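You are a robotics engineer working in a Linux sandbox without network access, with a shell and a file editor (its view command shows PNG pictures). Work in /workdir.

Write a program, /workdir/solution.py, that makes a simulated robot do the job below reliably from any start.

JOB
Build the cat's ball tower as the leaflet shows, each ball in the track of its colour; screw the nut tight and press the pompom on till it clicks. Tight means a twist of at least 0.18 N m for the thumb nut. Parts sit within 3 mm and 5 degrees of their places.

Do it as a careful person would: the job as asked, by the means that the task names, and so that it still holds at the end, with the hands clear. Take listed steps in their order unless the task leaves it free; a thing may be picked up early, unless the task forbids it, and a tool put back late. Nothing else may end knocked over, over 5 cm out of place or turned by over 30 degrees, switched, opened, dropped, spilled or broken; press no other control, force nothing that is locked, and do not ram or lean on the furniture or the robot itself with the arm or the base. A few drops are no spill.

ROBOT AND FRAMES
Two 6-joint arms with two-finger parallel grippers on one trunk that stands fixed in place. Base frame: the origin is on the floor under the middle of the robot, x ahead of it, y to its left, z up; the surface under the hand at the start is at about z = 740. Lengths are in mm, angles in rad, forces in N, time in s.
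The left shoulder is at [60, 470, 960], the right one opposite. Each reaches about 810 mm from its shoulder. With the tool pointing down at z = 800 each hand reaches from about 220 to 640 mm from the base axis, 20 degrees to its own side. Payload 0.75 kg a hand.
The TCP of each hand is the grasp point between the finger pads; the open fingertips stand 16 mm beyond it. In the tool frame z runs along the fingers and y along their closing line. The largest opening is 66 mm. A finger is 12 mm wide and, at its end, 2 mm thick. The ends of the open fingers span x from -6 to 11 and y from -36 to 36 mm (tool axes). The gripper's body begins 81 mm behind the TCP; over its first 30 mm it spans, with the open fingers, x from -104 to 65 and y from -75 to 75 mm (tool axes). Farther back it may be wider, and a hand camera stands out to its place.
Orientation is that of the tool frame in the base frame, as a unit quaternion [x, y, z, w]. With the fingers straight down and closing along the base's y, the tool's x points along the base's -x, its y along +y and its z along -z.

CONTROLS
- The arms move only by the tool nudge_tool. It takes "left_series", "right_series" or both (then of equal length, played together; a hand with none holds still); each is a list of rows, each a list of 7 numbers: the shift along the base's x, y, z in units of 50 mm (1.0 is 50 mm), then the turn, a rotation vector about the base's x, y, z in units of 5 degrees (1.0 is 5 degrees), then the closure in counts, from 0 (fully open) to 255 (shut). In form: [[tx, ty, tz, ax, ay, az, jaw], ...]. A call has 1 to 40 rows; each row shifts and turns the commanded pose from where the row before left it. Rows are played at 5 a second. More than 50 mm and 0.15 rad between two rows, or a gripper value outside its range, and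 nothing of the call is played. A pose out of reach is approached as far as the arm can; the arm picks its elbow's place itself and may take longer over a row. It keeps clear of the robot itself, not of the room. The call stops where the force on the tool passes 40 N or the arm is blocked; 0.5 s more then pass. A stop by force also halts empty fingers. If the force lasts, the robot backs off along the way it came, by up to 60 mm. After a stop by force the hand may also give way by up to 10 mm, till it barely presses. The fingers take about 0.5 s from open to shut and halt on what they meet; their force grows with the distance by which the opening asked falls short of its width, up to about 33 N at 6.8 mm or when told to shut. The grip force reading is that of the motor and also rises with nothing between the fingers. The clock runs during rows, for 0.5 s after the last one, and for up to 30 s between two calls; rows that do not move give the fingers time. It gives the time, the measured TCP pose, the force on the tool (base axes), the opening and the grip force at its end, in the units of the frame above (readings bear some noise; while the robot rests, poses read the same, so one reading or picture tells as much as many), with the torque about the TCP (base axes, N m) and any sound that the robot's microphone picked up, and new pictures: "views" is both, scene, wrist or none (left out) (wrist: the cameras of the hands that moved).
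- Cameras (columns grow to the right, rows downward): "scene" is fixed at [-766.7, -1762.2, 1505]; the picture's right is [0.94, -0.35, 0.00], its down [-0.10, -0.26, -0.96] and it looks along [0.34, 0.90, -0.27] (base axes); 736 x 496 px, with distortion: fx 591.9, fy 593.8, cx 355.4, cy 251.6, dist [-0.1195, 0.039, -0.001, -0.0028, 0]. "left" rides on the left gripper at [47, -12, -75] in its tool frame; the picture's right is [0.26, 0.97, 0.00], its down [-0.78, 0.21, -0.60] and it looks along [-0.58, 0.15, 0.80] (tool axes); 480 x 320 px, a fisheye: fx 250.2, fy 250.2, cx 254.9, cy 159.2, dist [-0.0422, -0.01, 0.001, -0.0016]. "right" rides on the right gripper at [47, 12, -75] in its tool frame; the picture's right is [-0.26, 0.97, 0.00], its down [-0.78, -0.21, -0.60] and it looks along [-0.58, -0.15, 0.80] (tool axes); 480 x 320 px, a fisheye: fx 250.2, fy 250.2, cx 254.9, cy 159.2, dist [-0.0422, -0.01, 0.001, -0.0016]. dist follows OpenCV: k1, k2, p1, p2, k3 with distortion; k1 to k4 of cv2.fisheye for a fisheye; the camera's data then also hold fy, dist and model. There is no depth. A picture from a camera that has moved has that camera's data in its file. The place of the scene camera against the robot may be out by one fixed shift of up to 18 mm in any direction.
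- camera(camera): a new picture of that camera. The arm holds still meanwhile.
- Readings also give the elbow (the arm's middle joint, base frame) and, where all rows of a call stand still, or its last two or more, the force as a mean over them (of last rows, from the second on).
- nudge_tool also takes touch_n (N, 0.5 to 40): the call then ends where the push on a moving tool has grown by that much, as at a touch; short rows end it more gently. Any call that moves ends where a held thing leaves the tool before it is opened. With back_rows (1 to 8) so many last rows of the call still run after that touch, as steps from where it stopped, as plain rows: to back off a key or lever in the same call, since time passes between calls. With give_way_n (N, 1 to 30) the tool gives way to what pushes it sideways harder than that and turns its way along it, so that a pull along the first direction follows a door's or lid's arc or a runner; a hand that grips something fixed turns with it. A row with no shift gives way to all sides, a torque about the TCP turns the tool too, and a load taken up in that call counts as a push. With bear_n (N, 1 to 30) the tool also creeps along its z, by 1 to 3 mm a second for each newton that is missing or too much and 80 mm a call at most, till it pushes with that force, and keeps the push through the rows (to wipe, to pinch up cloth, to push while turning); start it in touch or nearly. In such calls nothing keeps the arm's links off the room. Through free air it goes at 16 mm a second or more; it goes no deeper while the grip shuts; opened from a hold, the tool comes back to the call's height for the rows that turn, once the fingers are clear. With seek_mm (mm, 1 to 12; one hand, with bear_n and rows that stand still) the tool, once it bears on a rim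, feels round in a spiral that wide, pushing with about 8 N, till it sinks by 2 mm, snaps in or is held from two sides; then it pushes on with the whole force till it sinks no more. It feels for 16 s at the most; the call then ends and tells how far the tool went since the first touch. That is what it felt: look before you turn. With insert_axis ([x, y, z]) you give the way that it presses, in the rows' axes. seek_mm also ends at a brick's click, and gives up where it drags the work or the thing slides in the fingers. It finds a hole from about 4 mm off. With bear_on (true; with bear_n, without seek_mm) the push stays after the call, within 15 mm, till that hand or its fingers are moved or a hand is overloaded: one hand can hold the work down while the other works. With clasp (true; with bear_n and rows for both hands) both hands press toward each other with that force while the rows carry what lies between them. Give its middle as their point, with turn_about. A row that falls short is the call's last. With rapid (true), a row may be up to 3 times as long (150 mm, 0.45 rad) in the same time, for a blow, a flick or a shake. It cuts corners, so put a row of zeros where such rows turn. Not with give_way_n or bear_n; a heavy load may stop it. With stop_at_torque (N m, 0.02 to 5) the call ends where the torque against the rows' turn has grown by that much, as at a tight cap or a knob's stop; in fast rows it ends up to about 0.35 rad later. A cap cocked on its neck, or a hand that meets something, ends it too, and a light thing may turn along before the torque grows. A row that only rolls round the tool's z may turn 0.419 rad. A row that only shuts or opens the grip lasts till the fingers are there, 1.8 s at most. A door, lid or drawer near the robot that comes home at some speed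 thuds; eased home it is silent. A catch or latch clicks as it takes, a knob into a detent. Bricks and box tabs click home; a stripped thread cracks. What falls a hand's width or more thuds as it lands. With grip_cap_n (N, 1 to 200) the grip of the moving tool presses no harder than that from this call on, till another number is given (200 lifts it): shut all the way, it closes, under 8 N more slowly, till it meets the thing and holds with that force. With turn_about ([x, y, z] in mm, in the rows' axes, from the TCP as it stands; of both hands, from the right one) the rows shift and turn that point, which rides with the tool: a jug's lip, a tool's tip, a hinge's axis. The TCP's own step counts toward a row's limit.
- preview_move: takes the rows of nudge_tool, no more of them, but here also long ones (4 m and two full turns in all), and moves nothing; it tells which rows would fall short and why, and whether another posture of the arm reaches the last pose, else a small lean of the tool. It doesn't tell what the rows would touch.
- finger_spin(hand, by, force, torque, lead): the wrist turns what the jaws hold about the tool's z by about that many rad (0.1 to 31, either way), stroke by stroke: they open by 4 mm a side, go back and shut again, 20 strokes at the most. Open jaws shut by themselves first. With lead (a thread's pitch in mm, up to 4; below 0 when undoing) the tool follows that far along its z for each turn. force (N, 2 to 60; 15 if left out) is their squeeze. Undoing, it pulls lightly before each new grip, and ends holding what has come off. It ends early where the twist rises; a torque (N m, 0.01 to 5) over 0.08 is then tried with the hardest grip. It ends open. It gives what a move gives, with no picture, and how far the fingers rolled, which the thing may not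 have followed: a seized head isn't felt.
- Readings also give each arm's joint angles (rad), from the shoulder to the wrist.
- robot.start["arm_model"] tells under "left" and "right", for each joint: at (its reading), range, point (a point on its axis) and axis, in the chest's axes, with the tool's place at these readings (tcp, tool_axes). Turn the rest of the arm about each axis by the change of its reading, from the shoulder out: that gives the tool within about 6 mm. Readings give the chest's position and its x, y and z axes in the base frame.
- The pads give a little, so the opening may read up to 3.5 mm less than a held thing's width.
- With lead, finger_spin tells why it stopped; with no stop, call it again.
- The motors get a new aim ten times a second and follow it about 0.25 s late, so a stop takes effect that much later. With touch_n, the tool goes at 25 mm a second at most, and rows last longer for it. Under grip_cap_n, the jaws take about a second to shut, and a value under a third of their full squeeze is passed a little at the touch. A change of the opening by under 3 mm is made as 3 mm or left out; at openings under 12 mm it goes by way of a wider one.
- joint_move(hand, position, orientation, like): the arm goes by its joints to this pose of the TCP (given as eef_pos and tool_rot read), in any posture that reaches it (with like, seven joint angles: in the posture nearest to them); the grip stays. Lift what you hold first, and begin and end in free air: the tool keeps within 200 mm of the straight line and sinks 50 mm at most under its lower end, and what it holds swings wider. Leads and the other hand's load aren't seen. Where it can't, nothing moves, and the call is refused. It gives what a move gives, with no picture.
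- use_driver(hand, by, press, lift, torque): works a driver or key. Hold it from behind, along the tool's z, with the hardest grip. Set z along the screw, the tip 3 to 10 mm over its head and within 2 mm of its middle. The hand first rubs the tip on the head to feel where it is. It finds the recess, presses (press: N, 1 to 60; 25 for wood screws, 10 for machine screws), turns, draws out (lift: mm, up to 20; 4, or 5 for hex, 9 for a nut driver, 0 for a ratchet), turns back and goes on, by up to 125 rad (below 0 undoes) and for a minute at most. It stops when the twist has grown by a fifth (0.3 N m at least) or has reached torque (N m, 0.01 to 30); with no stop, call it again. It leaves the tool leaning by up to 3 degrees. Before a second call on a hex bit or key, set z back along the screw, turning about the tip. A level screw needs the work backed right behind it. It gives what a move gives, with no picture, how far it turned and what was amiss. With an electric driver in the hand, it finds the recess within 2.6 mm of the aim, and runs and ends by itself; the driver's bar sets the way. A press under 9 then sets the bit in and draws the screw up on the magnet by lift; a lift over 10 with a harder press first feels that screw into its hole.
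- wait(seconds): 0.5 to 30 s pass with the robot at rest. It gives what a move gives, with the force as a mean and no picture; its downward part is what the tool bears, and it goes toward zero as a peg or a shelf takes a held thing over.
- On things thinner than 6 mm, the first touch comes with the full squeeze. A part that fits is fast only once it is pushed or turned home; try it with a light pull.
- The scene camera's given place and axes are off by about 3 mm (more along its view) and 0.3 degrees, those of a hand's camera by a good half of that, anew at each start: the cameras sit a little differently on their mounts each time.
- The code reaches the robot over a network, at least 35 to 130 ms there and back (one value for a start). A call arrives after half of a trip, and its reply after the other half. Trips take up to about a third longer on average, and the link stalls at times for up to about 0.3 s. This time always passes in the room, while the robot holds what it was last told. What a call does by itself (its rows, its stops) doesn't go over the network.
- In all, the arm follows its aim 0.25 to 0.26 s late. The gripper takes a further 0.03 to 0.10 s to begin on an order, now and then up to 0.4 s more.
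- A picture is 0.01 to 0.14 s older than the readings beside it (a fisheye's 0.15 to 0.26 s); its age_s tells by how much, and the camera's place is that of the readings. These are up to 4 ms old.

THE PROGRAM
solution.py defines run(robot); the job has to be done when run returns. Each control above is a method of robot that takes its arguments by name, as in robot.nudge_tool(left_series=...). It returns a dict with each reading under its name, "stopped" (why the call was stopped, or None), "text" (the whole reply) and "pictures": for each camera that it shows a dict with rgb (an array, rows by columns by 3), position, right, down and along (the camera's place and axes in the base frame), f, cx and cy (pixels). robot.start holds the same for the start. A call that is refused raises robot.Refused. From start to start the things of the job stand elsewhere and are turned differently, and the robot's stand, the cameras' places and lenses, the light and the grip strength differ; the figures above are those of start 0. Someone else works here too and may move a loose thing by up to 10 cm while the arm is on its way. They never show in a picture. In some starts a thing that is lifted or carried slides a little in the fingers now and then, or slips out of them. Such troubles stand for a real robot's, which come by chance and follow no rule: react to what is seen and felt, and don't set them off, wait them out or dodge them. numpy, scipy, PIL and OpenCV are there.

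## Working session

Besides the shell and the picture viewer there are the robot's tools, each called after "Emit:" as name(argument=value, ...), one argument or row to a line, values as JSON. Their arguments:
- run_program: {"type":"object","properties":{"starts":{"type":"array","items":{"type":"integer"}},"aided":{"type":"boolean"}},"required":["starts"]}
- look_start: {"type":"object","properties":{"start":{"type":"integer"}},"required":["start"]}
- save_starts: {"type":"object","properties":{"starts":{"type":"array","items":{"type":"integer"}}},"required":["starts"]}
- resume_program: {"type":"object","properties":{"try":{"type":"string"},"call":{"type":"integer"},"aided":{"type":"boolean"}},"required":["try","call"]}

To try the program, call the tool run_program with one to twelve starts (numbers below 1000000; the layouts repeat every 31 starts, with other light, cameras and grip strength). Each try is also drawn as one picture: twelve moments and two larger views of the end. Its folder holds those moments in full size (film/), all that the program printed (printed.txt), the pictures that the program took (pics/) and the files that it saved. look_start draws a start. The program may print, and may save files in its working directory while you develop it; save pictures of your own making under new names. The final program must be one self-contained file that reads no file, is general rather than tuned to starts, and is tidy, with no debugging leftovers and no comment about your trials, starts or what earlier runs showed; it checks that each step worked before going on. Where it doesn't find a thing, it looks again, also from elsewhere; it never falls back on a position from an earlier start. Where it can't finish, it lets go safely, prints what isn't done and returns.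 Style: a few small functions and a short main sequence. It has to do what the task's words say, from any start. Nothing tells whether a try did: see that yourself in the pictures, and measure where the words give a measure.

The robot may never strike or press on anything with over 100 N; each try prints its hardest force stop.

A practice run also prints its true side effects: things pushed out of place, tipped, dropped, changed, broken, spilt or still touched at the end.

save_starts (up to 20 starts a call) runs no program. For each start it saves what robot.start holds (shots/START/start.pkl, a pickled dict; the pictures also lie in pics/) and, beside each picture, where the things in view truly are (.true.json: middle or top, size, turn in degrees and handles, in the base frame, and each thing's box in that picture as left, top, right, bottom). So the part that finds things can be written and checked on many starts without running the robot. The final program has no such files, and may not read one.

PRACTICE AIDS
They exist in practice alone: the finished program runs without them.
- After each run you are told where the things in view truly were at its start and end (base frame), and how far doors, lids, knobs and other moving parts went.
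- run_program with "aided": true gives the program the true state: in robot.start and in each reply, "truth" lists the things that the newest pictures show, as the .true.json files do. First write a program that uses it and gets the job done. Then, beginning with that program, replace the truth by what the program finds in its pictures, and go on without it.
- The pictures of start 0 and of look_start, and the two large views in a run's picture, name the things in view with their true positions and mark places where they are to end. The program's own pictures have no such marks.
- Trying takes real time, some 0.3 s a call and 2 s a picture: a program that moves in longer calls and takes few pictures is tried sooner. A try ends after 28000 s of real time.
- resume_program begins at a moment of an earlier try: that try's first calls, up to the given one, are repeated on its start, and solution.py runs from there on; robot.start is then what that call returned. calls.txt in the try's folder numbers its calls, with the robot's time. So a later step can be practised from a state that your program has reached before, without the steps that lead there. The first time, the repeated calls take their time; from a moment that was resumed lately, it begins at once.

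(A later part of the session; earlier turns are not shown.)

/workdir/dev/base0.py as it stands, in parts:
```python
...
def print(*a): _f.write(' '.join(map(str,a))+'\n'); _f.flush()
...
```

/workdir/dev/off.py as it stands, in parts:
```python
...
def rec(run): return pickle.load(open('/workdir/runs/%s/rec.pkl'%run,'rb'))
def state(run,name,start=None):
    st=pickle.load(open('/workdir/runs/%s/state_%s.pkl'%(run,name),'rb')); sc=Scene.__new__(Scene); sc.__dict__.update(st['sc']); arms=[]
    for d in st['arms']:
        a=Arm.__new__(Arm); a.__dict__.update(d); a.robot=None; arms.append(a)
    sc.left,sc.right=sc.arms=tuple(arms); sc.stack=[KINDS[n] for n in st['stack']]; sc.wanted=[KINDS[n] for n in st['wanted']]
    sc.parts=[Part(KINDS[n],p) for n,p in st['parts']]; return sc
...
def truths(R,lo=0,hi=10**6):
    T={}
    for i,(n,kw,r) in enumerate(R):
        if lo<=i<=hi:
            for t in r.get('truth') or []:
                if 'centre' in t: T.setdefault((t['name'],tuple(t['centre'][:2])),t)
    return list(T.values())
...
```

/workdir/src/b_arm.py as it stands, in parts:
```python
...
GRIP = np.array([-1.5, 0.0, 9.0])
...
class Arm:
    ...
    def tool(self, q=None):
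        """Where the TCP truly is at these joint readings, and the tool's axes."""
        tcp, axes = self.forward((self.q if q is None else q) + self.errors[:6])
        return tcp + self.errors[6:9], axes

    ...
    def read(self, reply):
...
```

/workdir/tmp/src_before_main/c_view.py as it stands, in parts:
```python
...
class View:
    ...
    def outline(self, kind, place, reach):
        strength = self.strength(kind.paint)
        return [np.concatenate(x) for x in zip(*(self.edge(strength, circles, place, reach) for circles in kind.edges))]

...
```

Emit:
run_program(
  starts=[13,5,9,11,0,2],
  aided=true,
)

```text
start 13: the program ran to its end; ended at 1966 s after 747 calls; force stops 0; side effects: none; picture: runs/027_start13/film.png
truly, at the start (base frame, mm): tower base middle [588.0, -82.0, 850.0], turned -90.0 degrees; blue ball middle [531.0, -480.0, 756.0], turned 145.0 degrees; tower spacer middle [431.0, -24.0, 751.0], turned -100.0 degrees; green track middle [614.0, 273.0, 750.0], turned -7.0 degrees; green ball middle [388.0, -360.0, 756.0], turned -173.0 degrees; tower spacer middle [414.0, 218.0, 751.0], turned -14.0 degrees; yellow track middle [625.0, -357.0, 750.0], turned -90.0 degrees; yellow ball middle [389.0, -497.0, 756.0], turned -177.0 degrees; tower spacer middle [419.0, -86.0, 751.0], turned -88.0 degrees; orange track middle [472.0, -258.0, 750.0], turned -90.0 degrees; orange ball middle [692.0, -495.0, 756.0], turned 87.0 degrees; tower spacer middle [576.0, 102.0, 751.0], turned -112.0 degrees; tower roof middle [460.0, 77.0, 749.0], turned -90.0 degrees; thumb nut middle [768.0, -353.0, 747.0], turned -106.0 degrees; pompom teaser middle [597.0, -220.0, 752.0], turned 176.0 degrees; ball stand middle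 [458.0, -417.0, 744.0], turned -90.0 degrees
truly, at the end (base frame, mm): tower base middle [509.0, -22.0, 850.0], turned -88.0 degrees; blue ball middle [448.0, -80.0, 766.0], turned -160.0 degrees; green track middle [509.0, -22.0, 799.0], turned -33.0 degrees; green ball middle [459.0, -76.0, 808.0], turned -134.0 degrees; yellow track middle [509.0, -22.0, 841.0], turned -75.0 degrees; yellow ball middle [466.0, -66.0, 850.0], turned -119.0 degrees; orange track middle [510.0, -22.0, 883.0], turned -75.0 degrees; orange ball middle [475.0, -56.0, 892.0], turned 155.0 degrees; tower roof middle [509.0, -22.0, 924.0], turned -94.0 degrees; thumb nut middle [768.0, -353.0, 747.0], turned -106.0 degrees; pompom teaser middle [597.0, -220.0, 752.0], turned 176.0 degrees; dental chew box middle [450.0, -578.0, 756.0], turned -6.0 degrees; ball stand middle [458.0, -417.0, 744.0], turned -90.0 degrees; kitten food can middle [445.0, -668.0, 759.0], turned -90.0 degrees; puppy biscuit box middle [545.0, -612.0, 759.0], turned -86.0 degrees; address label middle [675.0, -603.0, 815.0], turned -90.0 degrees
Mishap: the spacer is no longer where it was.
Mishap: no hand can bring the nut to the post.
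Mishap: no hand can bring the nut to the post.
Mishap: no hand can bring the nut to the post.
Mishap: no hand can bring the nut to the post.
Mishap: no hand can bring the nut to the post.
FAILED stack nut

start 5: the program ran to its end; ended at 1793 s after 816 calls; force stops 0; side effects: none; picture: runs/027_start5/film.png
truly, at the start (base frame, mm): tower base middle [538.0, -83.0, 850.0], turned -90.0 degrees; blue ball middle [325.0, -367.0, 756.0], turned -140.0 degrees; tower spacer middle [381.0, 221.0, 751.0], turned 40.0 degrees; green track middle [553.0, 201.0, 750.0], turned -177.0 degrees; green ball middle [377.0, -387.0, 762.0], turned -90.0 degrees; tower spacer middle [382.0, 283.0, 751.0], turned 14.0 degrees; yellow track middle [575.0, -358.0, 750.0], turned -90.0 degrees; yellow ball middle [369.0, -123.0, 756.0], turned -92.0 degrees; tower spacer middle [501.0, 70.0, 751.0], turned -94.0 degrees; orange track middle [422.0, -258.0, 750.0], turned -90.0 degrees; orange ball middle [518.0, -488.0, 756.0], turned 79.0 degrees; tower spacer middle [605.0, 59.0, 751.0], turned -84.0 degrees; tower roof middle [379.0, 97.0, 749.0], turned -177.0 degrees; thumb nut middle [366.0, -514.0, 747.0], turned -117.0 degrees; pompom teaser middle [697.0, -379.0, 752.0], turned 37.0 degrees; ball stand middle [408.0, -418.0, 744.0], turned -90.0 degrees
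truly, at the end (base frame, mm): tower base middle [485.0, -34.0, 850.0], turned -87.0 degrees; blue ball middle [421.0, -91.0, 766.0], turned -114.0 degrees; green track middle [485.0, -34.0, 799.0], turned 159.0 degrees; green ball middle [430.0, -81.0, 808.0], turned -61.0 degrees; yellow track middle [485.0, -34.0, 841.0], turned -61.0 degrees; yellow ball middle [441.0, -78.0, 850.0], turned -100.0 degrees; orange track middle [485.0, -34.0, 883.0], turned -78.0 degrees; orange ball middle [449.0, -69.0, 892.0], turned 139.0 degrees; tower roof middle [485.0, -34.0, 924.0], turned 179.0 degrees; thumb nut middle [485.0, -34.0, 940.0], turned -37.0 degrees; pompom teaser middle [558.0, -276.0, 751.0], turned 97.0 degrees; dental chew box middle [400.0, -578.0, 756.0], turned -6.0 degrees; ball stand middle [408.0, -418.0, 744.0], turned -90.0 degrees; kitten food can middle [395.0, -668.0, 759.0], turned -90.0 degrees; puppy biscuit box middle [495.0, -613.0, 759.0], turned -86.0 degrees; address label middle [625.0, -603.0, 815.0], turned -90.0 degrees
Mishap: the right arm was stopped.
While clearing the hands: the right arm was stopped.
While clearing the hands: the right arm was stopped.
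While clearing the hands: the right arm was stopped.
Mishap: the right arm was stopped.
While clearing the hands: the right arm was stopped.
While clearing the hands: the right arm was stopped.
While clearing the hands: the right arm was stopped.
Mishap: the right arm was stopped.
While clearing the hands: the right arm was stopped.
While clearing the hands: the right arm was stopped.
While clearing the hands: the right arm was stopped.
Mishap: the right arm was stopped.
While clearing the hands: the right arm was stopped.
While clearing the hands: the right arm was stopped.
While clearing the hands: the right arm was stopped.
Mishap: the cap is not in the fingers.
FAILED fit teaser

start 9: the program ran to its end; ended at 2479 s after 1028 calls; force stops 0; side effects: none; picture: runs/027_start9/film.png
truly, at the start (base frame, mm): tower base middle [538.0, -83.0, 850.0], turned -90.0 degrees; blue ball middle [314.0, -526.0, 756.0], turned -125.0 degrees; tower spacer middle [356.0, 204.0, 751.0], turned 126.0 degrees; green track middle [550.0, 212.0, 750.0], turned -90.0 degrees; green ball middle [403.0, -515.0, 756.0], turned 11.0 degrees; tower spacer middle [374.0, 317.0, 751.0], turned -102.0 degrees; yellow track middle [575.0, -358.0, 750.0], turned -90.0 degrees; yellow ball middle [362.0, -348.0, 756.0], turned 63.0 degrees; tower spacer middle [382.0, -117.0, 751.0], turned 93.0 degrees; orange track middle [422.0, -257.0, 750.0], turned -90.0 degrees; orange ball middle [331.0, -407.0, 756.0], turned 145.0 degrees; tower spacer middle [558.0, 66.0, 751.0], turned 135.0 degrees; tower roof middle [410.0, 77.0, 749.0], turned -90.0 degrees; thumb nut middle [509.0, -483.0, 747.0], turned 105.0 degrees; pompom teaser middle [747.0, -391.0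, 752.0], turned 111.0 degrees; ball stand middle [408.0, -418.0, 744.0], turned -90.0 degrees
truly, at the end (base frame, mm): tower base middle [474.0, -49.0, 850.0], turned -89.0 degrees; blue ball middle [412.0, -105.0, 766.0], turned -54.0 degrees; green track middle [474.0, -49.0, 799.0], turned -120.0 degrees; green ball middle [423.0, -100.0, 808.0], turned 101.0 degrees; yellow track middle [474.0, -49.0, 841.0], turned -64.0 degrees; yellow ball middle [429.0, -90.0, 850.0], turned 31.0 degrees; orange track middle [474.0, -50.0, 883.0], turned -87.0 degrees; orange ball middle [442.0, -88.0, 892.0], turned 175.0 degrees; tower roof middle [474.0, -49.0, 924.0], turned -59.0 degrees; thumb nut middle [474.0, -49.0, 940.0], turned -177.0 degrees; pompom teaser middle [474.0, -49.0, 990.0], turned -135.0 degrees; ball stand middle [408.0, -418.0, 744.0], turned -90.0 degrees; dental chew box middle [400.0, -578.0, 756.0], turned -6.0 degrees; kitten food can middle [395.0, -668.0, 759.0], turned -90.0 degrees; puppy biscuit box middle [495.0, -613.0, 759.0], turned -86.0 degrees; address label middle [625.0, -603.0, 815.0], turned -90.0 degrees
Mishap: the pompom is no longer where it was.
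Mishap: the teaser cannot be laid within reach.
Mishap: the teaser cannot be laid within reach.
Mishap: the teaser cannot be laid within reach.
DONE 1028

start 11: the program ran to its end; ended at 2067 s after 853 calls; force stops 0; side effects: none; picture: runs/027_start11/film.png
truly, at the start (base frame, mm): tower base middle [488.0, -132.0, 850.0], turned -90.0 degrees; blue ball middle [273.0, -487.0, 756.0], turned 164.0 degrees; tower spacer middle [343.0, 177.0, 751.0], turned -73.0 degrees; green track middle [490.0, 177.0, 750.0], turned -86.0 degrees; green ball middle [684.0, -416.0, 756.0], turned -1.0 degrees; tower spacer middle [493.0, 28.0, 751.0], turned -159.0 degrees; yellow track middle [525.0, -407.0, 750.0], turned -90.0 degrees; yellow ball middle [273.0, -429.0, 756.0], turned -47.0 degrees; tower spacer middle [305.0, -105.0, 751.0], turned -157.0 degrees; orange track middle [372.0, -308.0, 750.0], turned -90.0 degrees; orange ball middle [455.0, -559.0, 756.0], turned 70.0 degrees; tower spacer middle [560.0, 26.0, 751.0], turned -110.0 degrees; tower roof middle [360.0, 27.0, 749.0], turned -90.0 degrees; thumb nut middle [366.0, -568.0, 747.0], turned -102.0 degrees; pompom teaser middle [585.0, -558.0, 752.0], turned -126.0 degrees; ball stand middle [358.0, -467.0, 744.0], turned -90.0 degrees
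truly, at the end (base frame, mm): tower base middle [390.0, -105.0, 850.0], turned -89.0 degrees; blue ball middle [331.0, -169.0, 766.0], turned 171.0 degrees; green track middle [390.0, -106.0, 799.0], turned -112.0 degrees; green ball middle [339.0, -158.0, 808.0], turned 35.0 degrees; yellow track middle [390.0, -106.0, 841.0], turned 1.0 degrees; yellow ball middle [344.0, -147.0, 850.0], turned 37.0 degrees; orange track middle [390.0, -106.0, 883.0], turned -72.0 degrees; orange ball middle [354.0, -141.0, 892.0], turned 151.0 degrees; tower roof middle [390.0, -106.0, 924.0], turned -103.0 degrees; thumb nut middle [390.0, -105.0, 940.0], turned -49.0 degrees; pompom teaser middle [390.0, -105.0, 990.0], turned -109.0 degrees; ball stand middle [358.0, -467.0, 744.0], turned -90.0 degrees; dental chew box middle [350.0, -628.0, 756.0], turned -6.0 degrees; puppy biscuit box middle [445.0, -662.0, 759.0], turned -86.0 degrees; kitten food can middle [345.0, -718.0, 759.0], turned -90.0 degrees; address label middle [575.0, -653.0, 815.0], turned -90.0 degrees
Mishap: the tower is not where it was.
Mishap: the spacer is no longer where it was.
DONE 853

start 0: the program ran to its end; ended at 1918 s after 867 calls; force stops 0; side effects: none; picture: runs/027_start0/film.png
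truly, at the start (base frame, mm): tower base middle [488.0, -33.0, 850.0], turned -90.0 degrees; blue ball middle [284.0, -341.0, 756.0], turned -133.0 degrees; tower spacer middle [303.0, 296.0, 751.0], turned 165.0 degrees; green track middle [471.0, 283.0, 750.0], turned -86.0 degrees; green ball middle [311.0, -457.0, 756.0], turned 84.0 degrees; tower spacer middle [319.0, 227.0, 751.0], turned 16.0 degrees; yellow track middle [525.0, -308.0, 750.0], turned -90.0 degrees; yellow ball middle [649.0, -373.0, 756.0], turned -5.0 degrees; tower spacer middle [493.0, 122.0, 751.0], turned -73.0 degrees; orange track middle [372.0, -207.0, 750.0], turned -90.0 degrees; orange ball middle [380.0, -293.0, 756.0], turned -79.0 degrees; tower spacer middle [573.0, 120.0, 751.0], turned -97.0 degrees; tower roof middle [360.0, 127.0, 749.0], turned -90.0 degrees; thumb nut middle [398.0, -461.0, 747.0], turned 161.0 degrees; pompom teaser middle [616.0, -447.0, 752.0], turned -23.0 degrees; ball stand middle [358.0, -368.0, 744.0], turned -90.0 degrees
truly, at the end (base frame, mm): tower base middle [478.0, -32.0, 850.0], turned -90.0 degrees; blue ball middle [418.0, -95.0, 766.0], turned 133.0 degrees; green track middle [478.0, -33.0, 799.0], turned -114.0 degrees; green ball middle [427.0, -86.0, 808.0], turned 159.0 degrees; yellow track middle [479.0, -33.0, 841.0], turned -70.0 degrees; yellow ball middle [440.0, -81.0, 850.0], turned 28.0 degrees; orange track middle [479.0, -33.0, 883.0], turned -84.0 degrees; orange ball middle [448.0, -70.0, 892.0], turned -126.0 degrees; tower roof middle [479.0, -33.0, 924.0], turned -92.0 degrees; thumb nut middle [478.0, -32.0, 940.0], turned -103.0 degrees; pompom teaser middle [478.0, -32.0, 990.0], turned 173.0 degrees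; dental chew box middle [350.0, -528.0, 756.0], turned -6.0 degrees; kitten food can middle [345.0, -618.0, 759.0], turned -90.0 degrees; puppy biscuit box middle [445.0, -563.0, 759.0], turned -86.0 degrees; ball stand middle [358.0, -368.0, 744.0], turned -90.0 degrees; address label middle [575.0, -553.0, 815.0], turned -90.0 degrees
Mishap: the right arm was stopped.
While clearing the hands: the right arm was stopped.
While clearing the hands: the right arm was stopped.
While clearing the hands: the right arm was stopped.
Mishap: the right arm was stopped.
While clearing the hands: the right arm was stopped.
While clearing the hands: the right arm was stopped.
While clearing the hands: the right arm was stopped.
Mishap: the right arm was stopped.
While clearing the hands: the right arm was stopped.
While clearing the hands: the right arm was stopped.
While clearing the hands: the right arm was stopped.
Mishap: the cap is not in the fingers.
DONE 867

start 2: the program ran to its end; ended at 2065 s after 689 calls; force stops 0; side effects: wj spacer2 is still touched; picture: runs/027_start2/film.png
truly, at the start (base frame, mm): tower base middle [488.0, -33.0, 850.0], turned -90.0 degrees; blue ball middle [632.0, -458.0, 756.0], turned -180.0 degrees; tower spacer middle [330.0, 19.0, 751.0], turned 151.0 degrees; green track middle [477.0, 283.0, 750.0], turned -87.0 degrees; green ball middle [313.0, -46.0, 756.0], turned 168.0 degrees; tower spacer middle [335.0, 284.0, 751.0], turned -91.0 degrees; yellow track middle [525.0, -308.0, 750.0], turned -90.0 degrees; yellow ball middle [363.0, -458.0, 756.0], turned -105.0 degrees; tower spacer middle [490.0, 144.0, 751.0], turned -88.0 degrees; orange track middle [362.0, -211.0, 750.0], turned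 -92.0 degrees; orange ball middle [418.0, -278.0, 756.0], turned -81.0 degrees; tower spacer middle [544.0, 121.0, 751.0], turned -86.0 degrees; tower roof middle [360.0, 127.0, 749.0], turned -90.0 degrees; thumb nut middle [453.0, -438.0, 747.0], turned -146.0 degrees; pompom teaser middle [277.0, -449.0, 752.0], turned 101.0 degrees; ball stand middle [358.0, -368.0, 744.0], turned -90.0 degrees
truly, at the end (base frame, mm): tower base middle [490.0, -31.0, 850.0], turned -90.0 degrees; blue ball middle [429.0, -92.0, 766.0], turned -95.0 degrees; green track middle [490.0, -31.0, 799.0], turned -112.0 degrees; green ball middle [440.0, -86.0, 808.0], turned 145.0 degrees; tower spacer middle [73.0, 64.0, 156.0], turned -48.0 degrees; yellow track middle [490.0, -31.0, 841.0], turned -100.0 degrees; yellow ball middle [450.0, -75.0, 850.0], turned -23.0 degrees; orange track middle [491.0, -31.0, 883.0], turned -99.0 degrees; orange ball middle [418.0, -278.0, 756.0], turned -81.0 degrees; tower roof middle [360.0, 127.0, 749.0], turned -90.0 degrees; thumb nut middle [453.0, -438.0, 747.0], turned -146.0 degrees; pompom teaser middle [277.0, -449.0, 752.0], turned 101.0 degrees; dental chew box middle [350.0, -528.0, 756.0], turned -6.0 degrees; puppy biscuit box middle [445.0, -563.0, 759.0], turned -86.0 degrees; kitten food can middle [345.0, -618.0, 759.0], turned -90.0 degrees; ball stand middle [358.0, -368.0, 744.0], turned -90.0 degrees
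Mishap: the left arm was stopped.
Mishap: the spacer is no longer where it was.
Mishap: the left arm was stopped.
Mishap: the spacer is no longer where it was.
Mishap: no hand can bring the spacer to the post.
Mishap: no hand can bring the spacer to the post.
Mishap: the spacer is no longer where it was.
Mishap: no hand can bring the spacer to the post.
FAILED stack spacer
```

```bash
cd /workdir; grep -n -v "sink\|cand" runs/027_start2/out.txt | cut -c1-260 | sed -n 1,150p
```

```text
1:cal 38 0.19805223389713397 [ 0.42 -0.44  0.28 -2.1   3.1  -2.93 -0.02 -0.11 -3.17 -0.81 -0.06 -0.69] [ 0.41 -0.05 -0.01  0.07  1.37 -3.24  0.02  0.1  -1.81  0.25  0.74 -1.17]
41:parts [('green track', array([467., 286., 740.])), ('yellow track', array([ 520., -304.,  740.])), ('orange track', array([ 356., -208.,  740.])), ('roof', array([352., 129., 740.])), ('blue ball', array([ 627., -453.,  741.])), ('green ball', array([306., 
42:== state survey call 44
43:spacer [(0.17, 'left'), (0.46, 'left'), (1.07, 'right')]
44:  tower base [-0.87 -1.14] 1.0
45:  sight spacer [0.12 0.04 0.  ] 1.0
48:  sight spacer [-0.16 -0.    0.  ] 0.96
50:  sight spacer [-0.16  0.38  0.  ] 0.7
51:  at grip [ 1.19 -0.05  0.89] [ 0.3 -0.3  2. ]
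52:  closed 32.8
53:  inhand [ 0.39 -0.86 -0.78]
54:   #59 nudge_tool 203.0 stopped in row 17 (left hand): the held thing left the tool; the commanded pose is now the measured one ['heard: thud', 'stopped in row 17 (left hand): the held thing left the tool; the commanded pose is now the measured one']
55:MISHAP the left arm was stopped
56:   #60 nudge_tool 204.3 None ['heard: thud']
57:  tower base [1.12 1.23] 1.0
58:  tower base [-0.4   0.26] 0.98
98:parts [('green track', array([468., 286., 740.])), ('yellow track', array([ 520., -304.,  740.])), ('orange track', array([ 356., -208.,  740.])), ('roof', array([352., 129., 740.])), ('blue ball', array([ 627., -453.,  741.])), ('green ball', array([306., 
99:spacer [(0.81, 'right'), (1.07, 'right'), (1.77, 'left')]
100:  tower base [ 1.19 -0.2 ] 0.98
101:MISHAP the spacer is no longer where it was
102:  tower base [-0.85 -0.12] 1.0
103:  tower base [ 0.  -0.1] 1.0
143:parts [('green track', array([468., 286., 740.])), ('yellow track', array([ 520., -304.,  740.])), ('orange track', array([ 356., -208.,  740.])), ('roof', array([352., 129., 740.])), ('blue ball', array([ 627., -453.,  741.])), ('green ball', array([306.,
144:spacer [(1.07, 'right'), (1.74, 'left'), (3.42, 'right')]
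145:  tower base [0.43 0.5 ] 1.0
146:  sight spacer [ 0.17 -0.46  0.  ] 0.94
149:  sight spacer [ 0.19 -0.33  0.  ] 0.92
151:  sight spacer [ 0.25 -0.51  0.  ] 0.78
152:  at grip [-0.67  0.34  1.08] [-1.3 -0.4  1.5]
153:  closed 32.4
154:  inhand [ 0.89  0.42 -1.87]
155:  inhand [ 0.93  0.49 -1.78] 32.4
160:  STUCK 0.8 0 [ -0.39  -0.31 926.02] [-2.5 -0.7  5.2]
170:  seat [0.63 0.54 0.76] [2.5 3.5 3.1]
171:  truth [('tower base', [490.0, -30.0, 850.0], 0), ('tower spacer', [490.0, -31.0, 778.0], 0)]
172:blue ball 0.8662099920817912 30
173:  sight blue ball [-0.79 -0.55  0.  ] 1.0
176:  sight blue ball [-0.37 -0.04  0.  ] 1.0
178:  sight blue ball [-0.1   0.13  0.  ] 0.99
179:  at grip [-0.22  0.94  0.08] [ 2.3  0.9 -1. ]
180:  closed 30.2
182:  ball [-0.55  0.02  1.57] [-1.3 -2.1  1.8] 30.2
183:green track [(0.22, 'left'), (0.22, 'left')]
184:  tower base [1.93 1.92] 1.0
185:  sight green track [ 0.71 -0.63  0.  ] 1.0
188:  sight green track [-0.43 -0.09  0.  ] 0.94
190:  sight green track [-0.19 -0.09  0.  ] 0.98
191:  at grip [0.69 0.33 0.23] [-1.4  0.3  1.1]
192:  closed 29.2
193:  inhand [ 0.08 -0.25  0.06]
194:  inhand [ 0.48 -0.7  -1.09] 29.2
205:  seat [ 0.16 -0.37  1.27] [-4.6  3.6  2.8]
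206:  truth [('tower base', [490.0, -30.0, 850.0], 0), ('green track', [491.0, -31.0, 799.0], 0)]
207:spacer [(0.27, 'left'), (1.98, 'left'), (3.42, 'right')]
208:  tower green track [-0.83 -1.29] 0.82
209:  sight spacer [ 0.28 -1.92  0.  ] 0.93
212:  sight spacer [0.01 0.39 0.  ] 0.88
214:  sight spacer [0.04 0.24 0.  ] 0.91
215:  at grip [0.27 0.16 0.26] [-0.9 -0.1  1.7]
216:  closed 32.8
217:  inhand [-0.18  0.43  1.34]
218:   #265 nudge_tool 802.3 stopped in row 7 (left hand): the held thing left the tool; the commanded pose is now the measured one ['heard: thud', 'stopped in row 7 (left hand): the held thing left the tool; the commanded pose is now the measured one']
219:MISHAP the left arm was stopped
220:  tower green track [1.13 1.  ] 0.75
221:  tower green track [0.23 0.01] 0.77
258:parts [('yellow track', array([ 519., -304.,  740.])), ('orange track', array([ 356., -208.,  740.])), ('roof', array([352., 129., 740.])), ('green ball', array([305., -45., 740.])), ('yellow ball', array([ 358., -455.,  741.])), ('orange ball', array([ 41
259:spacer [(0.27, 'left'), (0.44, 'left'), (1.31, 'left')]
260:  tower green track [-1.36 -0.79] 0.82
261:  sight spacer [ 0.49 -1.63  0.  ] 0.99
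264:  sight spacer [-0.17  0.14  0.  ] 0.9
266:  sight spacer [0.09 0.15 0.  ] 0.99
267:  at grip [ 0.02 -1.3  -0.19] [-2.4  0.2  1.2]
268:  closed 32.8
269:  inhand [-0.61  0.5   0.97]
270:  inhand [-0.37  0.34  1.22] 32.4
281:  seat [-0.52 -0.11  1.11] [ 0.2 -1.   0.9]
282:  truth [('tower base', [490.0, -30.0, 850.0], 0), ('tower spacer', [490.0, -31.0, 778.0], 0), ('tower spacer', [490.0, -30.0, 820.0], 180)]
283:green ball 0.0 20
284:  sight green ball [ 0.52 -0.08  0.  ] 1.0
287:  sight green ball [-0.04 -0.14  0.  ] 1.0
289:  sight green ball [ 0.14 -0.15  0.  ] 1.0
290:  at grip [-0.12 -0.41 -0.97] [-1.  -1.9  0.6]
291:  closed 30.2
293:  ball [ 0.41 -1.07  0.23] [0.8 1.6 2.4] 30.2
294:yellow track [(0.45, 'right'), (1.33, 'right')]
295:  tower green track [0.28 0.35] 0.75
296:  sight yellow track [ 0.97 -0.56  0.  ] 0.85
299:  sight yellow track [-0.24 -0.32  0.  ] 0.82
301:  sight yellow track [-0.07 -0.31  0.  ] 0.95
302:  at grip [ 0.36  0.21 -0.11] [-2.6 -0.5  1.1]
303:  closed 29.2
304:  inhand [ 0.66  0.72 -0.48]
305:  inhand [ 0.91  0.99 -1.89] 29.2
315:  seat [ 0.07 -0.52  0.36] [-3.7 -4.5  3.7]
316:  truth [('tower base', [490.0, -30.0, 850.0], 0), ('yellow track', [490.0, -31.0, 841.0], 0)]
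317:spacer [(0.3, 'left'), (1.63, 'right'), (15.21, 'left')]
318:  tower yellow track [-0.76 -0.54] 0.88
319:  sight spacer [-0.3  -1.78  0.  ] 0.96
322:  sight spacer [ 0.06 -0.19  0.  ] 0.9
324:  sight spacer [0.25 0.36 0.  ] 0.82
325:  at grip [ 0.01 -0.49 -0.16] [-0.8  0.  -1. ]
326:  closed 32.8
327:  inhand [ 0.27 -0.46  4.28]
328:  inhand [ 0.23 -0.66  4.14] 32.8
334:  STUCK 0.8 0 [  0.16  -0.98 922.64] [-4.3  3.7  8.7]
341:  seat [-0.35 -0.21  0.24] [-2.7  3.7  2.4]
342:  truth [('tower base', [490.0, -31.0, 850.0], 0), ('tower spacer', [490.0, -31.0, 778.0], 0), ('tower spacer', [490.0, -30.0, 820.0], 180), ('tower spacer', [491.0, -31.0, 862.0], 0)]
343:yellow ball 0.30650015383150275 30
344:  sight yellow ball [-0.55  0.11  0.  ] 1.0
347:  sight yellow ball [-0.2  -0.02  0.  ] 1.0
349:  sight yellow ball [-0.17  0.09  0.  ] 1.0
350:  at grip [ 0.47  0.64 -1.09] [ 1.6  0.9 -1.5]
351:  closed 30.2
353:  ball [ 0.98 -0.75 -0.29] [-0.5 -0.7  0.9] 30.2
354:orange track [(0.26, 'right'), (0.27, 'right')]
355:  tower yellow track [ 0.9  -0.07] 0.7
356:  sight orange track [ 0.18 -1.1   0.  ] 0.9
359:  sight orange track [-0.56 -0.5   0.  ] 0.8
361:  sight orange track [-0.14  0.28  0.  ] 0.74
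362:  at grip [0.33 0.97 0.1 ] [-0.1 -0.3  2.2]
363:  closed 29.2
364:  inhand [ 1.24  0.1  -1.28]
365:  inhand [ 1.42 -0.18 -1.2 ] 29.2
374:  seat [-1.52  1.13 -0.02] [-4.3 -1.6  1.8]
375:  truth [('tower base', [490.0, -31.0, 850.0], 0), ('orange track', [491.0, -31.0, 883.0], 0)]
376:spacer [(1.63, 'right'), (25.46, 'right')]
377:  tower orange track [0.71 0.07] 0.61
378:MISHAP the spacer is no longer where it was
379:  tower orange track [ 0.24 -0.07] 0.66
380:  tower orange track [-1.   -0.21] 0.71
404:parts [('roof', array([352., 129., 740.])), ('orange ball', array([ 413., -275.,  741.])), ('nut', array([ 449., -436.,  740.])), ('cap', array([ 281., -476.,  740.])), ('pompom', array([ 267., -420.,  740.])), ('stand', array([ 355., -361.,  740.]))] 4856
405:MISHAP no hand can bring the spacer to the post
406:  tower orange track [1.15 0.03] 0.67
407:  tower orange track [-1.36  0.75] 0.7
431:parts [('roof', array([352., 129., 740.])), ('orange ball', array([ 413., -274.,  741.])), ('nut', array([ 449., -435.,  740.])), ('cap', array([ 281., -475.,  740.])), ('pompom', array([ 268., -420.,  740.])), ('stand', array([ 354., -365.,  740.]))] 4806
432:MISHAP no hand can bring the spacer to the post
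433:  tower orange track [ 0.94 -0.61] 0.71
434:  tower orange track [-1.17  0.4 ] 0.64
460:parts [('roof', array([352., 129., 740.])), ('orange ball', array([ 413., -275.,  741.])), ('nut', array([ 449., -435.,  740.])), ('cap', array([ 280., -476.,  740.])), ('pompom', array([ 267., -420.,  740.])), ('spacer', array([ 355., -601.,  740.])), ('s
461:spacer [(1.29, 'right'), (25.82, 'right')]
462:  tower orange track [ 1.25 -0.16] 0.73
463:MISHAP the spacer is no longer where it was
464:  tower orange track [-0.06 -0.12] 0.8
465:  tower orange track [-1.15 -0.51] 0.79
490:parts [('roof', array([352., 129., 740.])), ('orange ball', array([ 412., -274.,  741.])), ('nut', array([ 449., -435.,  740.])), ('cap', array([ 281., -477.,  740.])), ('pompom', array([ 267., -420.,  740.])), ('stand', array([ 354., -362.,  740.]))] 4813
491:MISHAP no hand can bring the spacer to the post
492:FAILED stack spacer
```

```bash
cd /workdir; cat > tmp/a4.py <<'E'
exec(open('/workdir/dev/off.py').read())
R=rec('027_start2'); sc=state('027_start2','survey'); a=sc.left
for i in (56,57,58,59,60,61,262,263,264,265,266):
    n,kw,r=R[i]; a.read(r); p,ax=a.tool(); print(i,n,len(kw.get('left_series',[])),r['time_s'],p+ax@GRIP,r['left_opening'],r['left_finger_force'],r.get('heard'))
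for lo,hi in ((0,44),(60,110),(266,320)):
    print([(t['centre'],t['tilt']) for t in truths(R,lo,hi) if 'spacer' in t['name']])
print(sc.outline.reshape(-1,2).round().tolist())
E
python tmp/a4.py; ls runs/027_start2; ls runs/027_start2/film
```

```text
56 nudge_tool 1 196.8 [326.42 285.76 754.89] 51.1 0.1 None
57 nudge_tool 3 198.3 [327.48 285.57 755.  ] 32.8 25.7 None
58 nudge_tool 1 199.0 [327.43 285.56 754.97] 32.8 25.8 None
59 nudge_tool 40 203.0 [ 387.91  224.74 1016.04] 0.0 19.5 thud
60 nudge_tool 3 204.3 [ 388.16  224.49 1016.18] 15.8 0.1 thud
61 nudge_tool 3 205.5 [ 388.08  224.58 1016.05] 15.8 0.1 None
262 nudge_tool 1 798.2 [482.24 145.74 754.26] 51.1 0.0 None
263 nudge_tool 3 799.6 [482.25 145.83 754.16] 32.8 25.7 None
264 nudge_tool 1 800.4 [482.25 145.83 754.16] 32.8 25.9 None
265 nudge_tool 28 802.3 [481.19 146.35 938.07] 0.0 20.7 thud
266 nudge_tool 3 803.7 [480.99 145.87 938.27] 15.8 0.0 None
[([330.0, 19.0, 751.0], 0), ([335.0, 284.0, 751.0], 0), ([490.0, 144.0, 751.0], 0), ([544.0, 121.0, 751.0], 0)]
[([330.0, 19.0, 751.0], 0), ([73.0, 64.0, 156.0], 90), ([490.0, 144.0, 751.0], 0), ([544.0, 121.0, 751.0], 0)]
[([490.0, -31.0, 778.0], 0), ([73.0, 64.0, 156.0], 90), ([542.0, 192.0, 751.0], 180), ([544.0, 121.0, 751.0], 0)]
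[[1105.0, -462.0], [977.0, 194.0], [953.0, 282.0], [937.0, 330.0], [905.0, 394.0], [281.0, 394.0], [273.0, 386.0], [273.0, 170.0], [281.0, -670.0], [593.0, -670.0], [1041.0, -574.0], [1105.0, -478.0]]
calls.txt
film
film.png
out.txt
pics
printed.txt
rec.pkl
solution.py
state_survey.pkl
00_0s.png
01_59s.png
02_99s.png
03_198s.png
04_289s.png
05_472s.png
06_667s.png
07_995s.png
08_1162s.png
09_1436s.png
10_1684s.png
11_2065s.png
```

View /workdir/runs/027_start2/film.png

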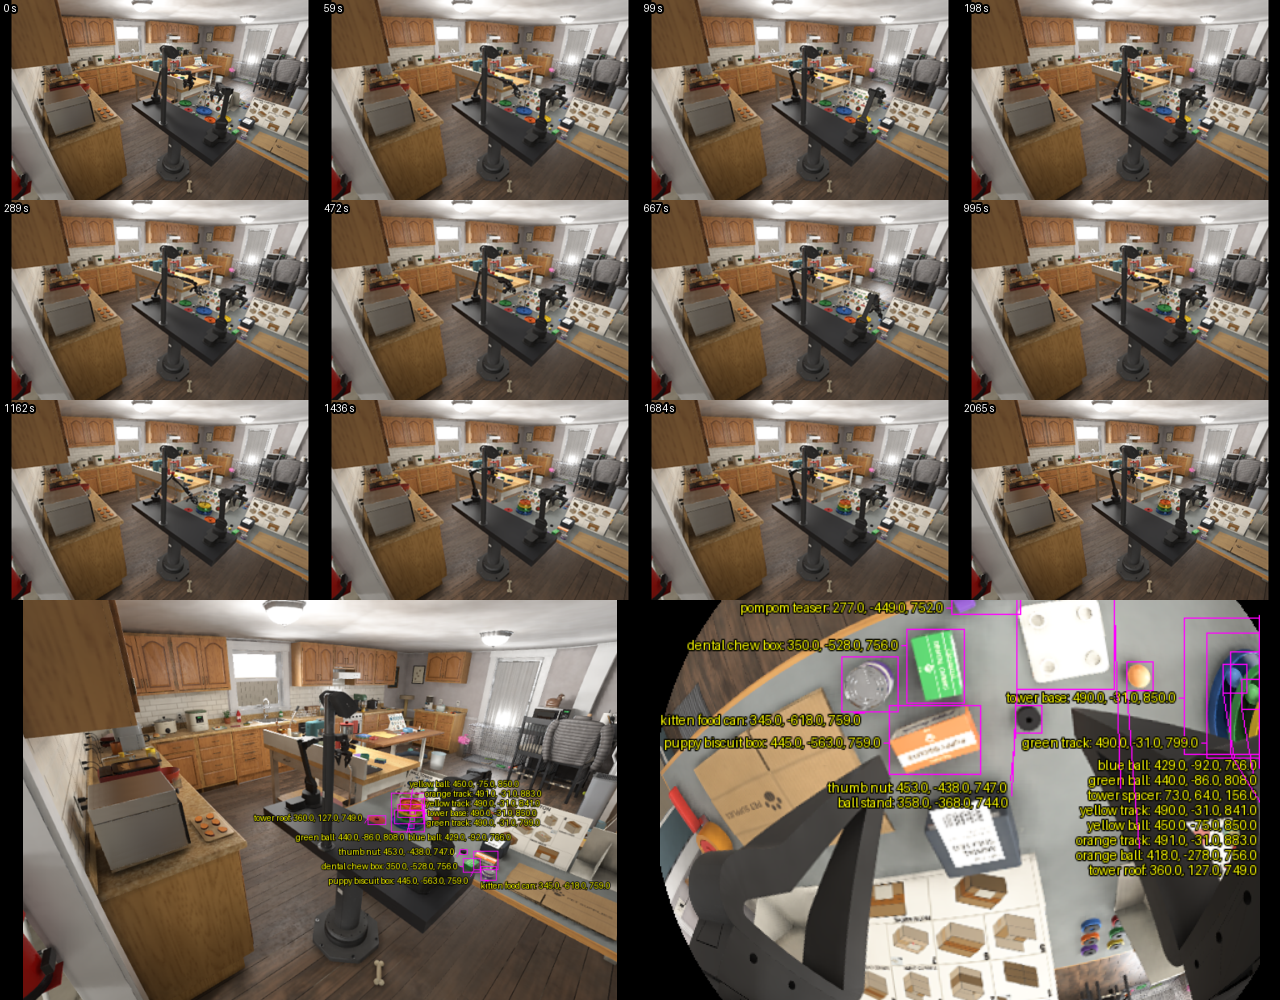

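```bash
cd /workdir; for s in 13 11; do echo "=== $s"; grep -n -B4 -A1 "MISHAP" runs/027_start$s/out.txt | cut -c1-240 | head -40; grep -h "place tower\|aside\|STUCK\|put " runs/027_start$s/out.txt | cut -c1-200; done; for s in 13 5 9 11 0; do echo $s $(grep "inhand" runs/027_start$s/out.txt | python -c "
import sys,re,numpy as np
a=np.array([[float(x) for x in re.search(r'\[(.*?)\]',l).group(1).split()] for l in sys.stdin]); print(abs(a).max(0), np.round(np.hypot(a[:,0],a[:,1]),1).tolist())"); done
```

```text
=== 13
56-      sink [ 0.58 -0.82  0.65] 747 [-1.6  1.6  0.3]
57-      sink [ 0.51 -0.18  0.7 ] 740 [-1.   1.1  2.7]
58-  put [ 0.51 -0.18 -0.3 ] [-1.   1.1  2.7]
59-aside spacer right [ 422.48 -128.84  740.  ] 0.05668201785816588 44 0.02386594583827036
60:MISHAP the spacer is no longer where it was
61-  tower base [0.28 0.19] 1.0
--
393-      sink [-0.1   0.1  -0.37] 915 [-0.6  1.4  1.1]
394-  seat [-0.1   0.1  -0.37] [-0.6  1.4  1.1]
395-  truth [('tower base', [509.0, -22.0, 850.0], 0), ('tower roof', [509.0, -22.0, 924.0], 0)]
396-== state roof call 536
397:MISHAP no hand can bring the nut to the post
398-  tower roof [-0.36 -0.3 ] 0.82
--
406-    cand cap 0.53 1 [ 452. -643.  740.]
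407-    cand cap 0.45 1 [ 633. -213.  740.]
408-    cand pompom 0.36 0.84 [ 577. -210.  740.]
409-parts [('nut', array([ 777., -344.,  740.])), ('cap', array([ 452., -643.,  740.])), ('pompom', array([ 577., -210.,  740.])), ('stand', array([ 469., -409.,  740.]))] 45876
410:MISHAP no hand can bring the nut to the post
411-  tower roof [ 0.64 -0.27] 0.85
--
420-    cand cap 0.5 1 [ 452. -644.  740.]
421-    cand cap 0.44 1 [ 633. -213.  740.]
422-    cand pompom 0.36 0.75 [ 577. -210.  740.]
423-parts [('nut', array([ 777., -344.,  740.])), ('cap', array([ 452., -644.,  740.])), ('pompom', array([ 577., -210.,  740.])), ('stand', array([ 469., -408.,  740.]))] 46154
424:MISHAP no hand can bring the nut to the post
425-  tower roof [ 1.01 -0.26] 0.82
--
433-    cand cap 0.52 1 [ 453. -643.  740.]
434-    cand cap 0.44 1 [ 633. -213.  740.]
435-    cand pompom 0.36 0.83 [ 577. -210.  740.]
436-parts [('nut', array([ 777., -344.,  740.])), ('cap', array([ 453., -643.,  740.])), ('pompom', array([ 577., -210.,  740.])), ('stand', array([ 469., -409.,  740.]))] 46974
437:MISHAP no hand can bring the nut to the post
438-  tower roof [ 0.75 -0.34] 0.83
--
446-    cand cap 0.51 1 [ 452. -643.  740.]
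447-    cand cap 0.46 1 [ 633. -213.  740.]
448-    cand pompom 0.36 0.8 [ 577. -210.  740.]
449-parts [('nut', array([ 777., -344.,  740.])), ('cap', array([ 452., -643.,  740.])), ('pompom', array([ 577., -210.,  740.])), ('stand', array([ 469., -409.,  740.]))] 46528
450:MISHAP no hand can bring the nut to the post
place tower [-84.  60.   0.] 87.52909996199958 -13.8637087083697 ['roof', 'spacer', 'spacer']
aside roof left [485.48 168.16 740.  ] 0.0 44 0.0
  put [ 0.51 -0.18 -0.3 ] [-1.   1.1  2.7]
aside spacer right [ 422.48 -128.84  740.  ] 0.05668201785816588 44 0.02386594583827036
place tower [-78.  66.   0.] 87.72485269302615 -13.936980249683529 ['spacer', 'spacer']
aside spacer left [422.74  96.15 740.  ] 0.0 44 0.19702618055993534
  put [ 0.22 -0.91 -0.09] [-1.1  2.9  2.8]
aside spacer right [ 422.74 -119.85  740.  ] 0.01 44 0.0
  put [ 1.23 -0.16  0.28] [-0.9 -2.   2.7]
  STUCK 0.8 0 [  0.65   0.26 925.24] [-2.6  4.   6.9]
  STUCK 0.8 0 [ -0.24   0.29 925.1 ] [-4.5 -4.8  7.4]
=== 11
131-      sink [2.89 0.36 4.19] 759 [1.7 2.7 6.5]
132-  ball [0.94 1.11 0.83] [4.  3.2 8.6] 30.4
133-green track [(1.45, 'left'), (12.74, 'left')]
134-  tower base [ -8.02 -24.62] 0.33
135:MISHAP the tower is not where it was
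136-  tower base [-2.05 -2.82] 1.0
--
311-  seat [ 0.33 -0.05  0.41] [ 0.1 -0.3  0.3]
312-  truth [('tower base', [390.0, -105.0, 850.0], 0), ('orange track', [391.0, -105.0, 883.0], 0)]
313-spacer [(0.43, 'right'), (21.02, 'right')]
314-  tower orange track [ 1.25 -0.71] 0.69
315:MISHAP the spacer is no longer where it was
316-  tower orange track [-0.33  0.4 ] 0.61
place tower [-96.  30.   0.] 66.34289120303504 -10.83317043401189 ['roof', 'spacer']
aside roof left [353.52  72.13 740.  ] 0.0 44 0.03
  put [ 1.16 -0.92  0.01] [-1.4  1.4  2.2]
aside spacer left [317.52 216.13 740.  ] 3.0894280203718356 44 0.0
  put [ 0.17 -0.6  -0.33] [-1.3  0.6  2.9]
  put [2.41 0.65 0.49] [-0.9 -0.2  2.7]
  put [ 1.05 -1.03 -0.26] [-1.4 -0.2  1. ]
13 [1.32 0.93 1.52] [0.5, 0.4, 0.8, 0.8, 1.1, 1.4, 0.8, 1.1, 0.5, 0.5, 0.7, 0.6, 0.4, 1.1, 0.8, 0.9]
5 [1.21 0.86 1.79] [0.1, 0.4, 0.6, 0.9, 0.4, 0.1, 0.5, 0.6, 0.7, 0.7, 1.0, 1.2, 0.2, 0.6, 0.7, 0.8, 0.8, 0.4]
9 [0.66 1.41 3.81] [0.3, 0.4, 0.6, 0.9, 0.1, 0.3, 1.0, 0.8, 0.6, 0.7, 0.4, 0.6, 0.9, 1.1, 0.9, 0.6, 1.5, 0.4]
11 [1.2 0.81 4.22] [0.8, 0.6, 0.6, 0.7, 0.5, 0.3, 0.4, 1.0, 0.7, 0.1, 0.4, 0.7, 0.9, 0.8, 0.8, 0.8, 1.3, 0.6]
0 [0.7 0.99 2.98] [0.5, 1.0, 0.7, 0.4, 0.2, 0.6, 0.5, 0.7, 0.3, 0.5, 0.6, 0.7, 0.2, 0.4, 0.6, 0.7, 0.5, 0.7]
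```

```bash
cd /workdir; for s in 5 0; do echo "=== $s"; sed -n '/== state tight/,$p' runs/027_start$s/out.txt | grep -v "sink\|cand" | cut -c1-420 | awk '!seen[substr($0,1,12) substr($0,30,60)]++' | head -42; done
```

```text
=== 5
== state tight call 700
  tower nut [-0.08 -1.16] 0.74
  sight cap [-0.34 -1.08  0.  ] 1
  sight pompom [-0.9   0.81  0.  ] 0.49
  teaser [ 676.18 -396.5   740.  ] [ 720.68 -361.99  740.  ] 56.314997354285914 37.80072553368539 [('pompom teaser', [697.0, -379.0, 752.0], 37.0, 91)]
  options []
turn teaser 0.019249365847686998 44 -4.000362430794703e-16 [ 442.07 -277.73  740.  ] -30 0.625 0.008175454559136597
  sight pompom [ 1.95 -1.1   0.  ] 0.43
  sight pompom [-2.41  0.07  0.  ] 0.4
  sight pompom [1.84 0.48 0.  ] 0.35
  at grip [-1.24  0.06  0.22] [ 2.6 -1.1 -1.8]
  closed 20.4
   #719 nudge_tool 1547.5 None ['right hand out of reach, approached as far as the arm can: row 29 (row 29: joint 5 at its end (1 is at the shoulder); short by 13.0 mm and 0.14 rad)']
MISHAP the right arm was stopped
   #720 nudge_tool 1548.2 None ['right hand out of reach, approached as far as the arm can: row 1 (row 1: joint 5 at its end (1 is at the shoulder); short by 8.0 mm and 0.017 rad)']
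CLEAR the right arm was stopped
   #721 nudge_tool 1549.0 None ['right hand out of reach, approached as far as the arm can: row 1 (row 1: joint 5 at its end (1 is at the shoulder); short by 10.0 mm and 0.017 rad)']
   #722 nudge_tool 1549.8 None ['right hand out of reach, approached as far as the arm can: row 1 (row 1: joint 5 at its end (1 is at the shoulder); short by 9.0 mm and 0.017 rad)']
   #726 nudge_tool 1554.9 None ['right hand out of reach, approached as far as the arm can: row 1 (row 1: joint 5 at its end (1 is at the shoulder); short by 13.0 mm and 0.017 rad)', 'heard: thud']
   #727 nudge_tool 1555.7 None ['right hand out of reach, approached as far as the arm can: row 1 (row 1: joint 5 at its end (1 is at the shoulder); short by 5.0 mm and 0.017 rad)']
   #728 nudge_tool 1556.7 None ['right hand out of reach, approached as far as the arm can: row 1 (row 1: joint 5 at its end (1 is at the shoulder); short by 5.0 mm and 0.017 rad)']
   #729 nudge_tool 1557.4 None ['right hand out of reach, approached as far as the arm can: row 1 (row 1: joint 5 at its end (1 is at the shoulder); short by 5.0 mm and 0.017 rad)']
   #733 nudge_tool 1562.1 None ['right hand out of reach, approached as far as the arm can: row 1 (row 1: joint 5 at its end (1 is at the shoulder); short by 8.0 mm and 0.017 rad)']
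   #734 nudge_tool 1562.8 None ['right hand out of reach, approached as far as the arm can: row 1 (row 1: joint 5 at its end (1 is at the shoulder); short by 7.0 mm and 0.017 rad)']
   #735 nudge_tool 1563.6 None ['right hand out of reach, approached as far as the arm can: row 1 (row 1: joint 5 at its end (1 is at the shoulder); short by 7.0 mm and 0.017 rad)']
   #736 nudge_tool 1564.4 None ['right hand out of reach, approached as far as the arm can: row 1 (row 1: joint 5 at its end (1 is at the shoulder); short by 7.0 mm and 0.017 rad)']
   #740 nudge_tool 1569.0 None ['right hand out of reach, approached as far as the arm can: row 1 (row 1: joint 5 at its end (1 is at the shoulder); short by 4.0 mm and 0.017 rad)']
   #741 nudge_tool 1569.8 None ['right hand out of reach, approached as far as the arm can: row 1 (row 1: joint 5 at its end (1 is at the shoulder); short by 6.0 mm and 0.017 rad)']
   #742 nudge_tool 1570.6 None ['right hand out of reach, approached as far as the arm can: row 1 (row 1: joint 5 at its end (1 is at the shoulder); short by 6.0 mm and 0.017 rad)']
   #743 nudge_tool 1571.3 None ['right hand out of reach, approached as far as the arm can: row 1 (row 1: joint 5 at its end (1 is at the shoulder); short by 6.0 mm and 0.017 rad)']
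  tower nut [-0.25  0.24] 0.75
  tower nut [-0.52 -0.44] 0.78
parts [('cap', array([ 588., -275.,  740.])), ('pompom', array([ 533., -280.,  740.])), ('stand', array([ 410., -414.,  740.]))] 49467
  tower nut [0.41 0.5 ] 0.75
  sight pompom [-0.05 -1.94  0.  ] 0.54
  teaser [ 589.42 -275.43  740.  ] [ 532.7  -282.11  740.  ] 57.106686517103164 -173.2808258045622 [('pompom teaser', [558.0, -278.0, 751.0], 96.0, 91)]
  options [(np.float64(0.22), 28)]
  sight cap [ 0.11 -0.4   0.  ] 0.99
  sight cap [0.   0.08 0.  ] 0.95
  at grip [ 0.18  1.06 -0.25] [-1.5 -1.5 -0.7]
  closed 0.0
MISHAP the cap is not in the fingers
=== 0
== state tight call 631
  tower nut [-0.26 -1.24] 0.86
  sight cap [-1.47  0.56  0.  ] 1
  sight pompom [-0.4  -0.04  0.  ] 0.49
  teaser [ 591.02 -432.43  740.  ] [ 644.44 -454.22  740.  ] 57.68710605934326 -22.19028363760163 [('pompom teaser', [616.0, -447.0, 752.0], -23.0, 91)]
  options []
turn teaser 0.17539931644025292 44 -0.34202014332566877 [ 497.03 -390.96  740.  ] 50 0.6254427917210397 0.37676684391478354
  sight pompom [-0.45 -0.31  0.  ] 0.47
  sight pompom [-2.32 -0.12  0.  ] 0.4
  sight pompom [2.54 0.05 0.  ] 0.35
  at grip [-2.44  0.33  0.52] [-1.5  0.3  1.9]
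  closed 20.5
   #651 nudge_tool 1404.8 None ['right hand out of reach, approached as far as the arm can: row 29 (row 29: joint 5 at its end (1 is at the shoulder); short by 9.0 mm and 0.07 rad)']
MISHAP the right arm was stopped
   #652 nudge_tool 1405.5 None ['right hand out of reach, approached as far as the arm can: row 1 (row 1: joint 5 at its end (1 is at the shoulder); short by 20.0 mm and 0.017 rad)']
CLEAR the right arm was stopped
   #653 nudge_tool 1406.3 None ['right hand out of reach, approached as far as the arm can: row 1 (row 1: joint 5 at its end (1 is at the shoulder); short by 8.0 mm and 0.017 rad)']
   #654 nudge_tool 1407.1 None ['right hand out of reach, approached as far as the arm can: row 1 (row 1: joint 5 at its end (1 is at the shoulder); short by 8.0 mm and 0.017 rad)']
   #658 nudge_tool 1412.2 None ['right hand out of reach, approached as far as the arm can: row 1 (row 1: joint 5 at its end (1 is at the shoulder); short by 8.0 mm and 0.017 rad)', 'heard: thud']
   #659 nudge_tool 1413.0 None ['right hand out of reach, approached as far as the arm can: row 1 (row 1: joint 5 at its end (1 is at the shoulder); short by 5.0 mm and 0.017 rad)']
   #660 nudge_tool 1413.7 None ['right hand out of reach, approached as far as the arm can: row 1 (row 1: joint 5 at its end (1 is at the shoulder); short by 8.0 mm and 0.017 rad)']
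   #661 nudge_tool 1414.5 None ['right hand out of reach, approached as far as the arm can: row 1 (row 1: joint 5 at its end (1 is at the shoulder); short by 7.0 mm and 0.017 rad)']
   #665 nudge_tool 1419.1 None ['right hand out of reach, approached as far as the arm can: row 1 (row 1: joint 5 at its end (1 is at the shoulder); short by 6.0 mm and 0.017 rad)']
   #666 nudge_tool 1419.9 None ['right hand out of reach, approached as far as the arm can: row 1 (row 1: joint 5 at its end (1 is at the shoulder); short by 7.0 mm and 0.017 rad)']
   #667 nudge_tool 1420.7 None ['right hand out of reach, approached as far as the arm can: row 1 (row 1: joint 5 at its end (1 is at the shoulder); short by 6.0 mm and 0.017 rad)']
   #668 nudge_tool 1421.5 None ['right hand out of reach, approached as far as the arm can: row 1 (row 1: joint 5 at its end (1 is at the shoulder); short by 6.0 mm and 0.017 rad)']
  tower nut [-0.23  0.12] 0.88
parts [('cap', array([ 498., -293.,  740.])), ('pompom', array([ 493., -350.,  740.])), ('stand', array([ 359., -363.,  740.]))] 47913
  tower nut [ 1.01 -0.02] 1.0
  sight pompom [ 0.19 -1.75  0.  ] 0.44
  teaser [ 498.09 -292.96  740.  ] [ 493.09 -351.32  740.  ] 58.57319189840022 -94.89366435245466 [('pompom teaser', [494.0, -324.0, 751.0], -5.0, 91)]
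  options [(np.float64(0.19), 44), (np.float64(0.27), 36), (np.float64(0.35), 28)]
  sight cap [0.07 0.15 0.  ] 1
  at grip [-0.61  1.6   0.65] [-2.3  0.8  0.7]
  closed 0.0
MISHAP the cap is not in the fingers
parts [('cap', array([ 493., -292.,  740.])), ('pompom', array([ 486., -349.,  740.])), ('stand', array([ 359., -363.,  740.]))] 47191
  tower nut [ 0.9  -0.78] 0.89
  sight pompom [ 0.69 -1.03  0.  ] 0.46
  teaser [ 492.21 -292.65  740.  ] [ 486.55 -350.19  740.  ] 57.823529470333135 -95.62114646632922 [('pompom teaser', [487.0, -324.0, 751.0], -7.0, 91)]
  at grip [ 0.1   0.46 -0.79] [ 0.   0.6 -0.4]
  closed 22.9
```

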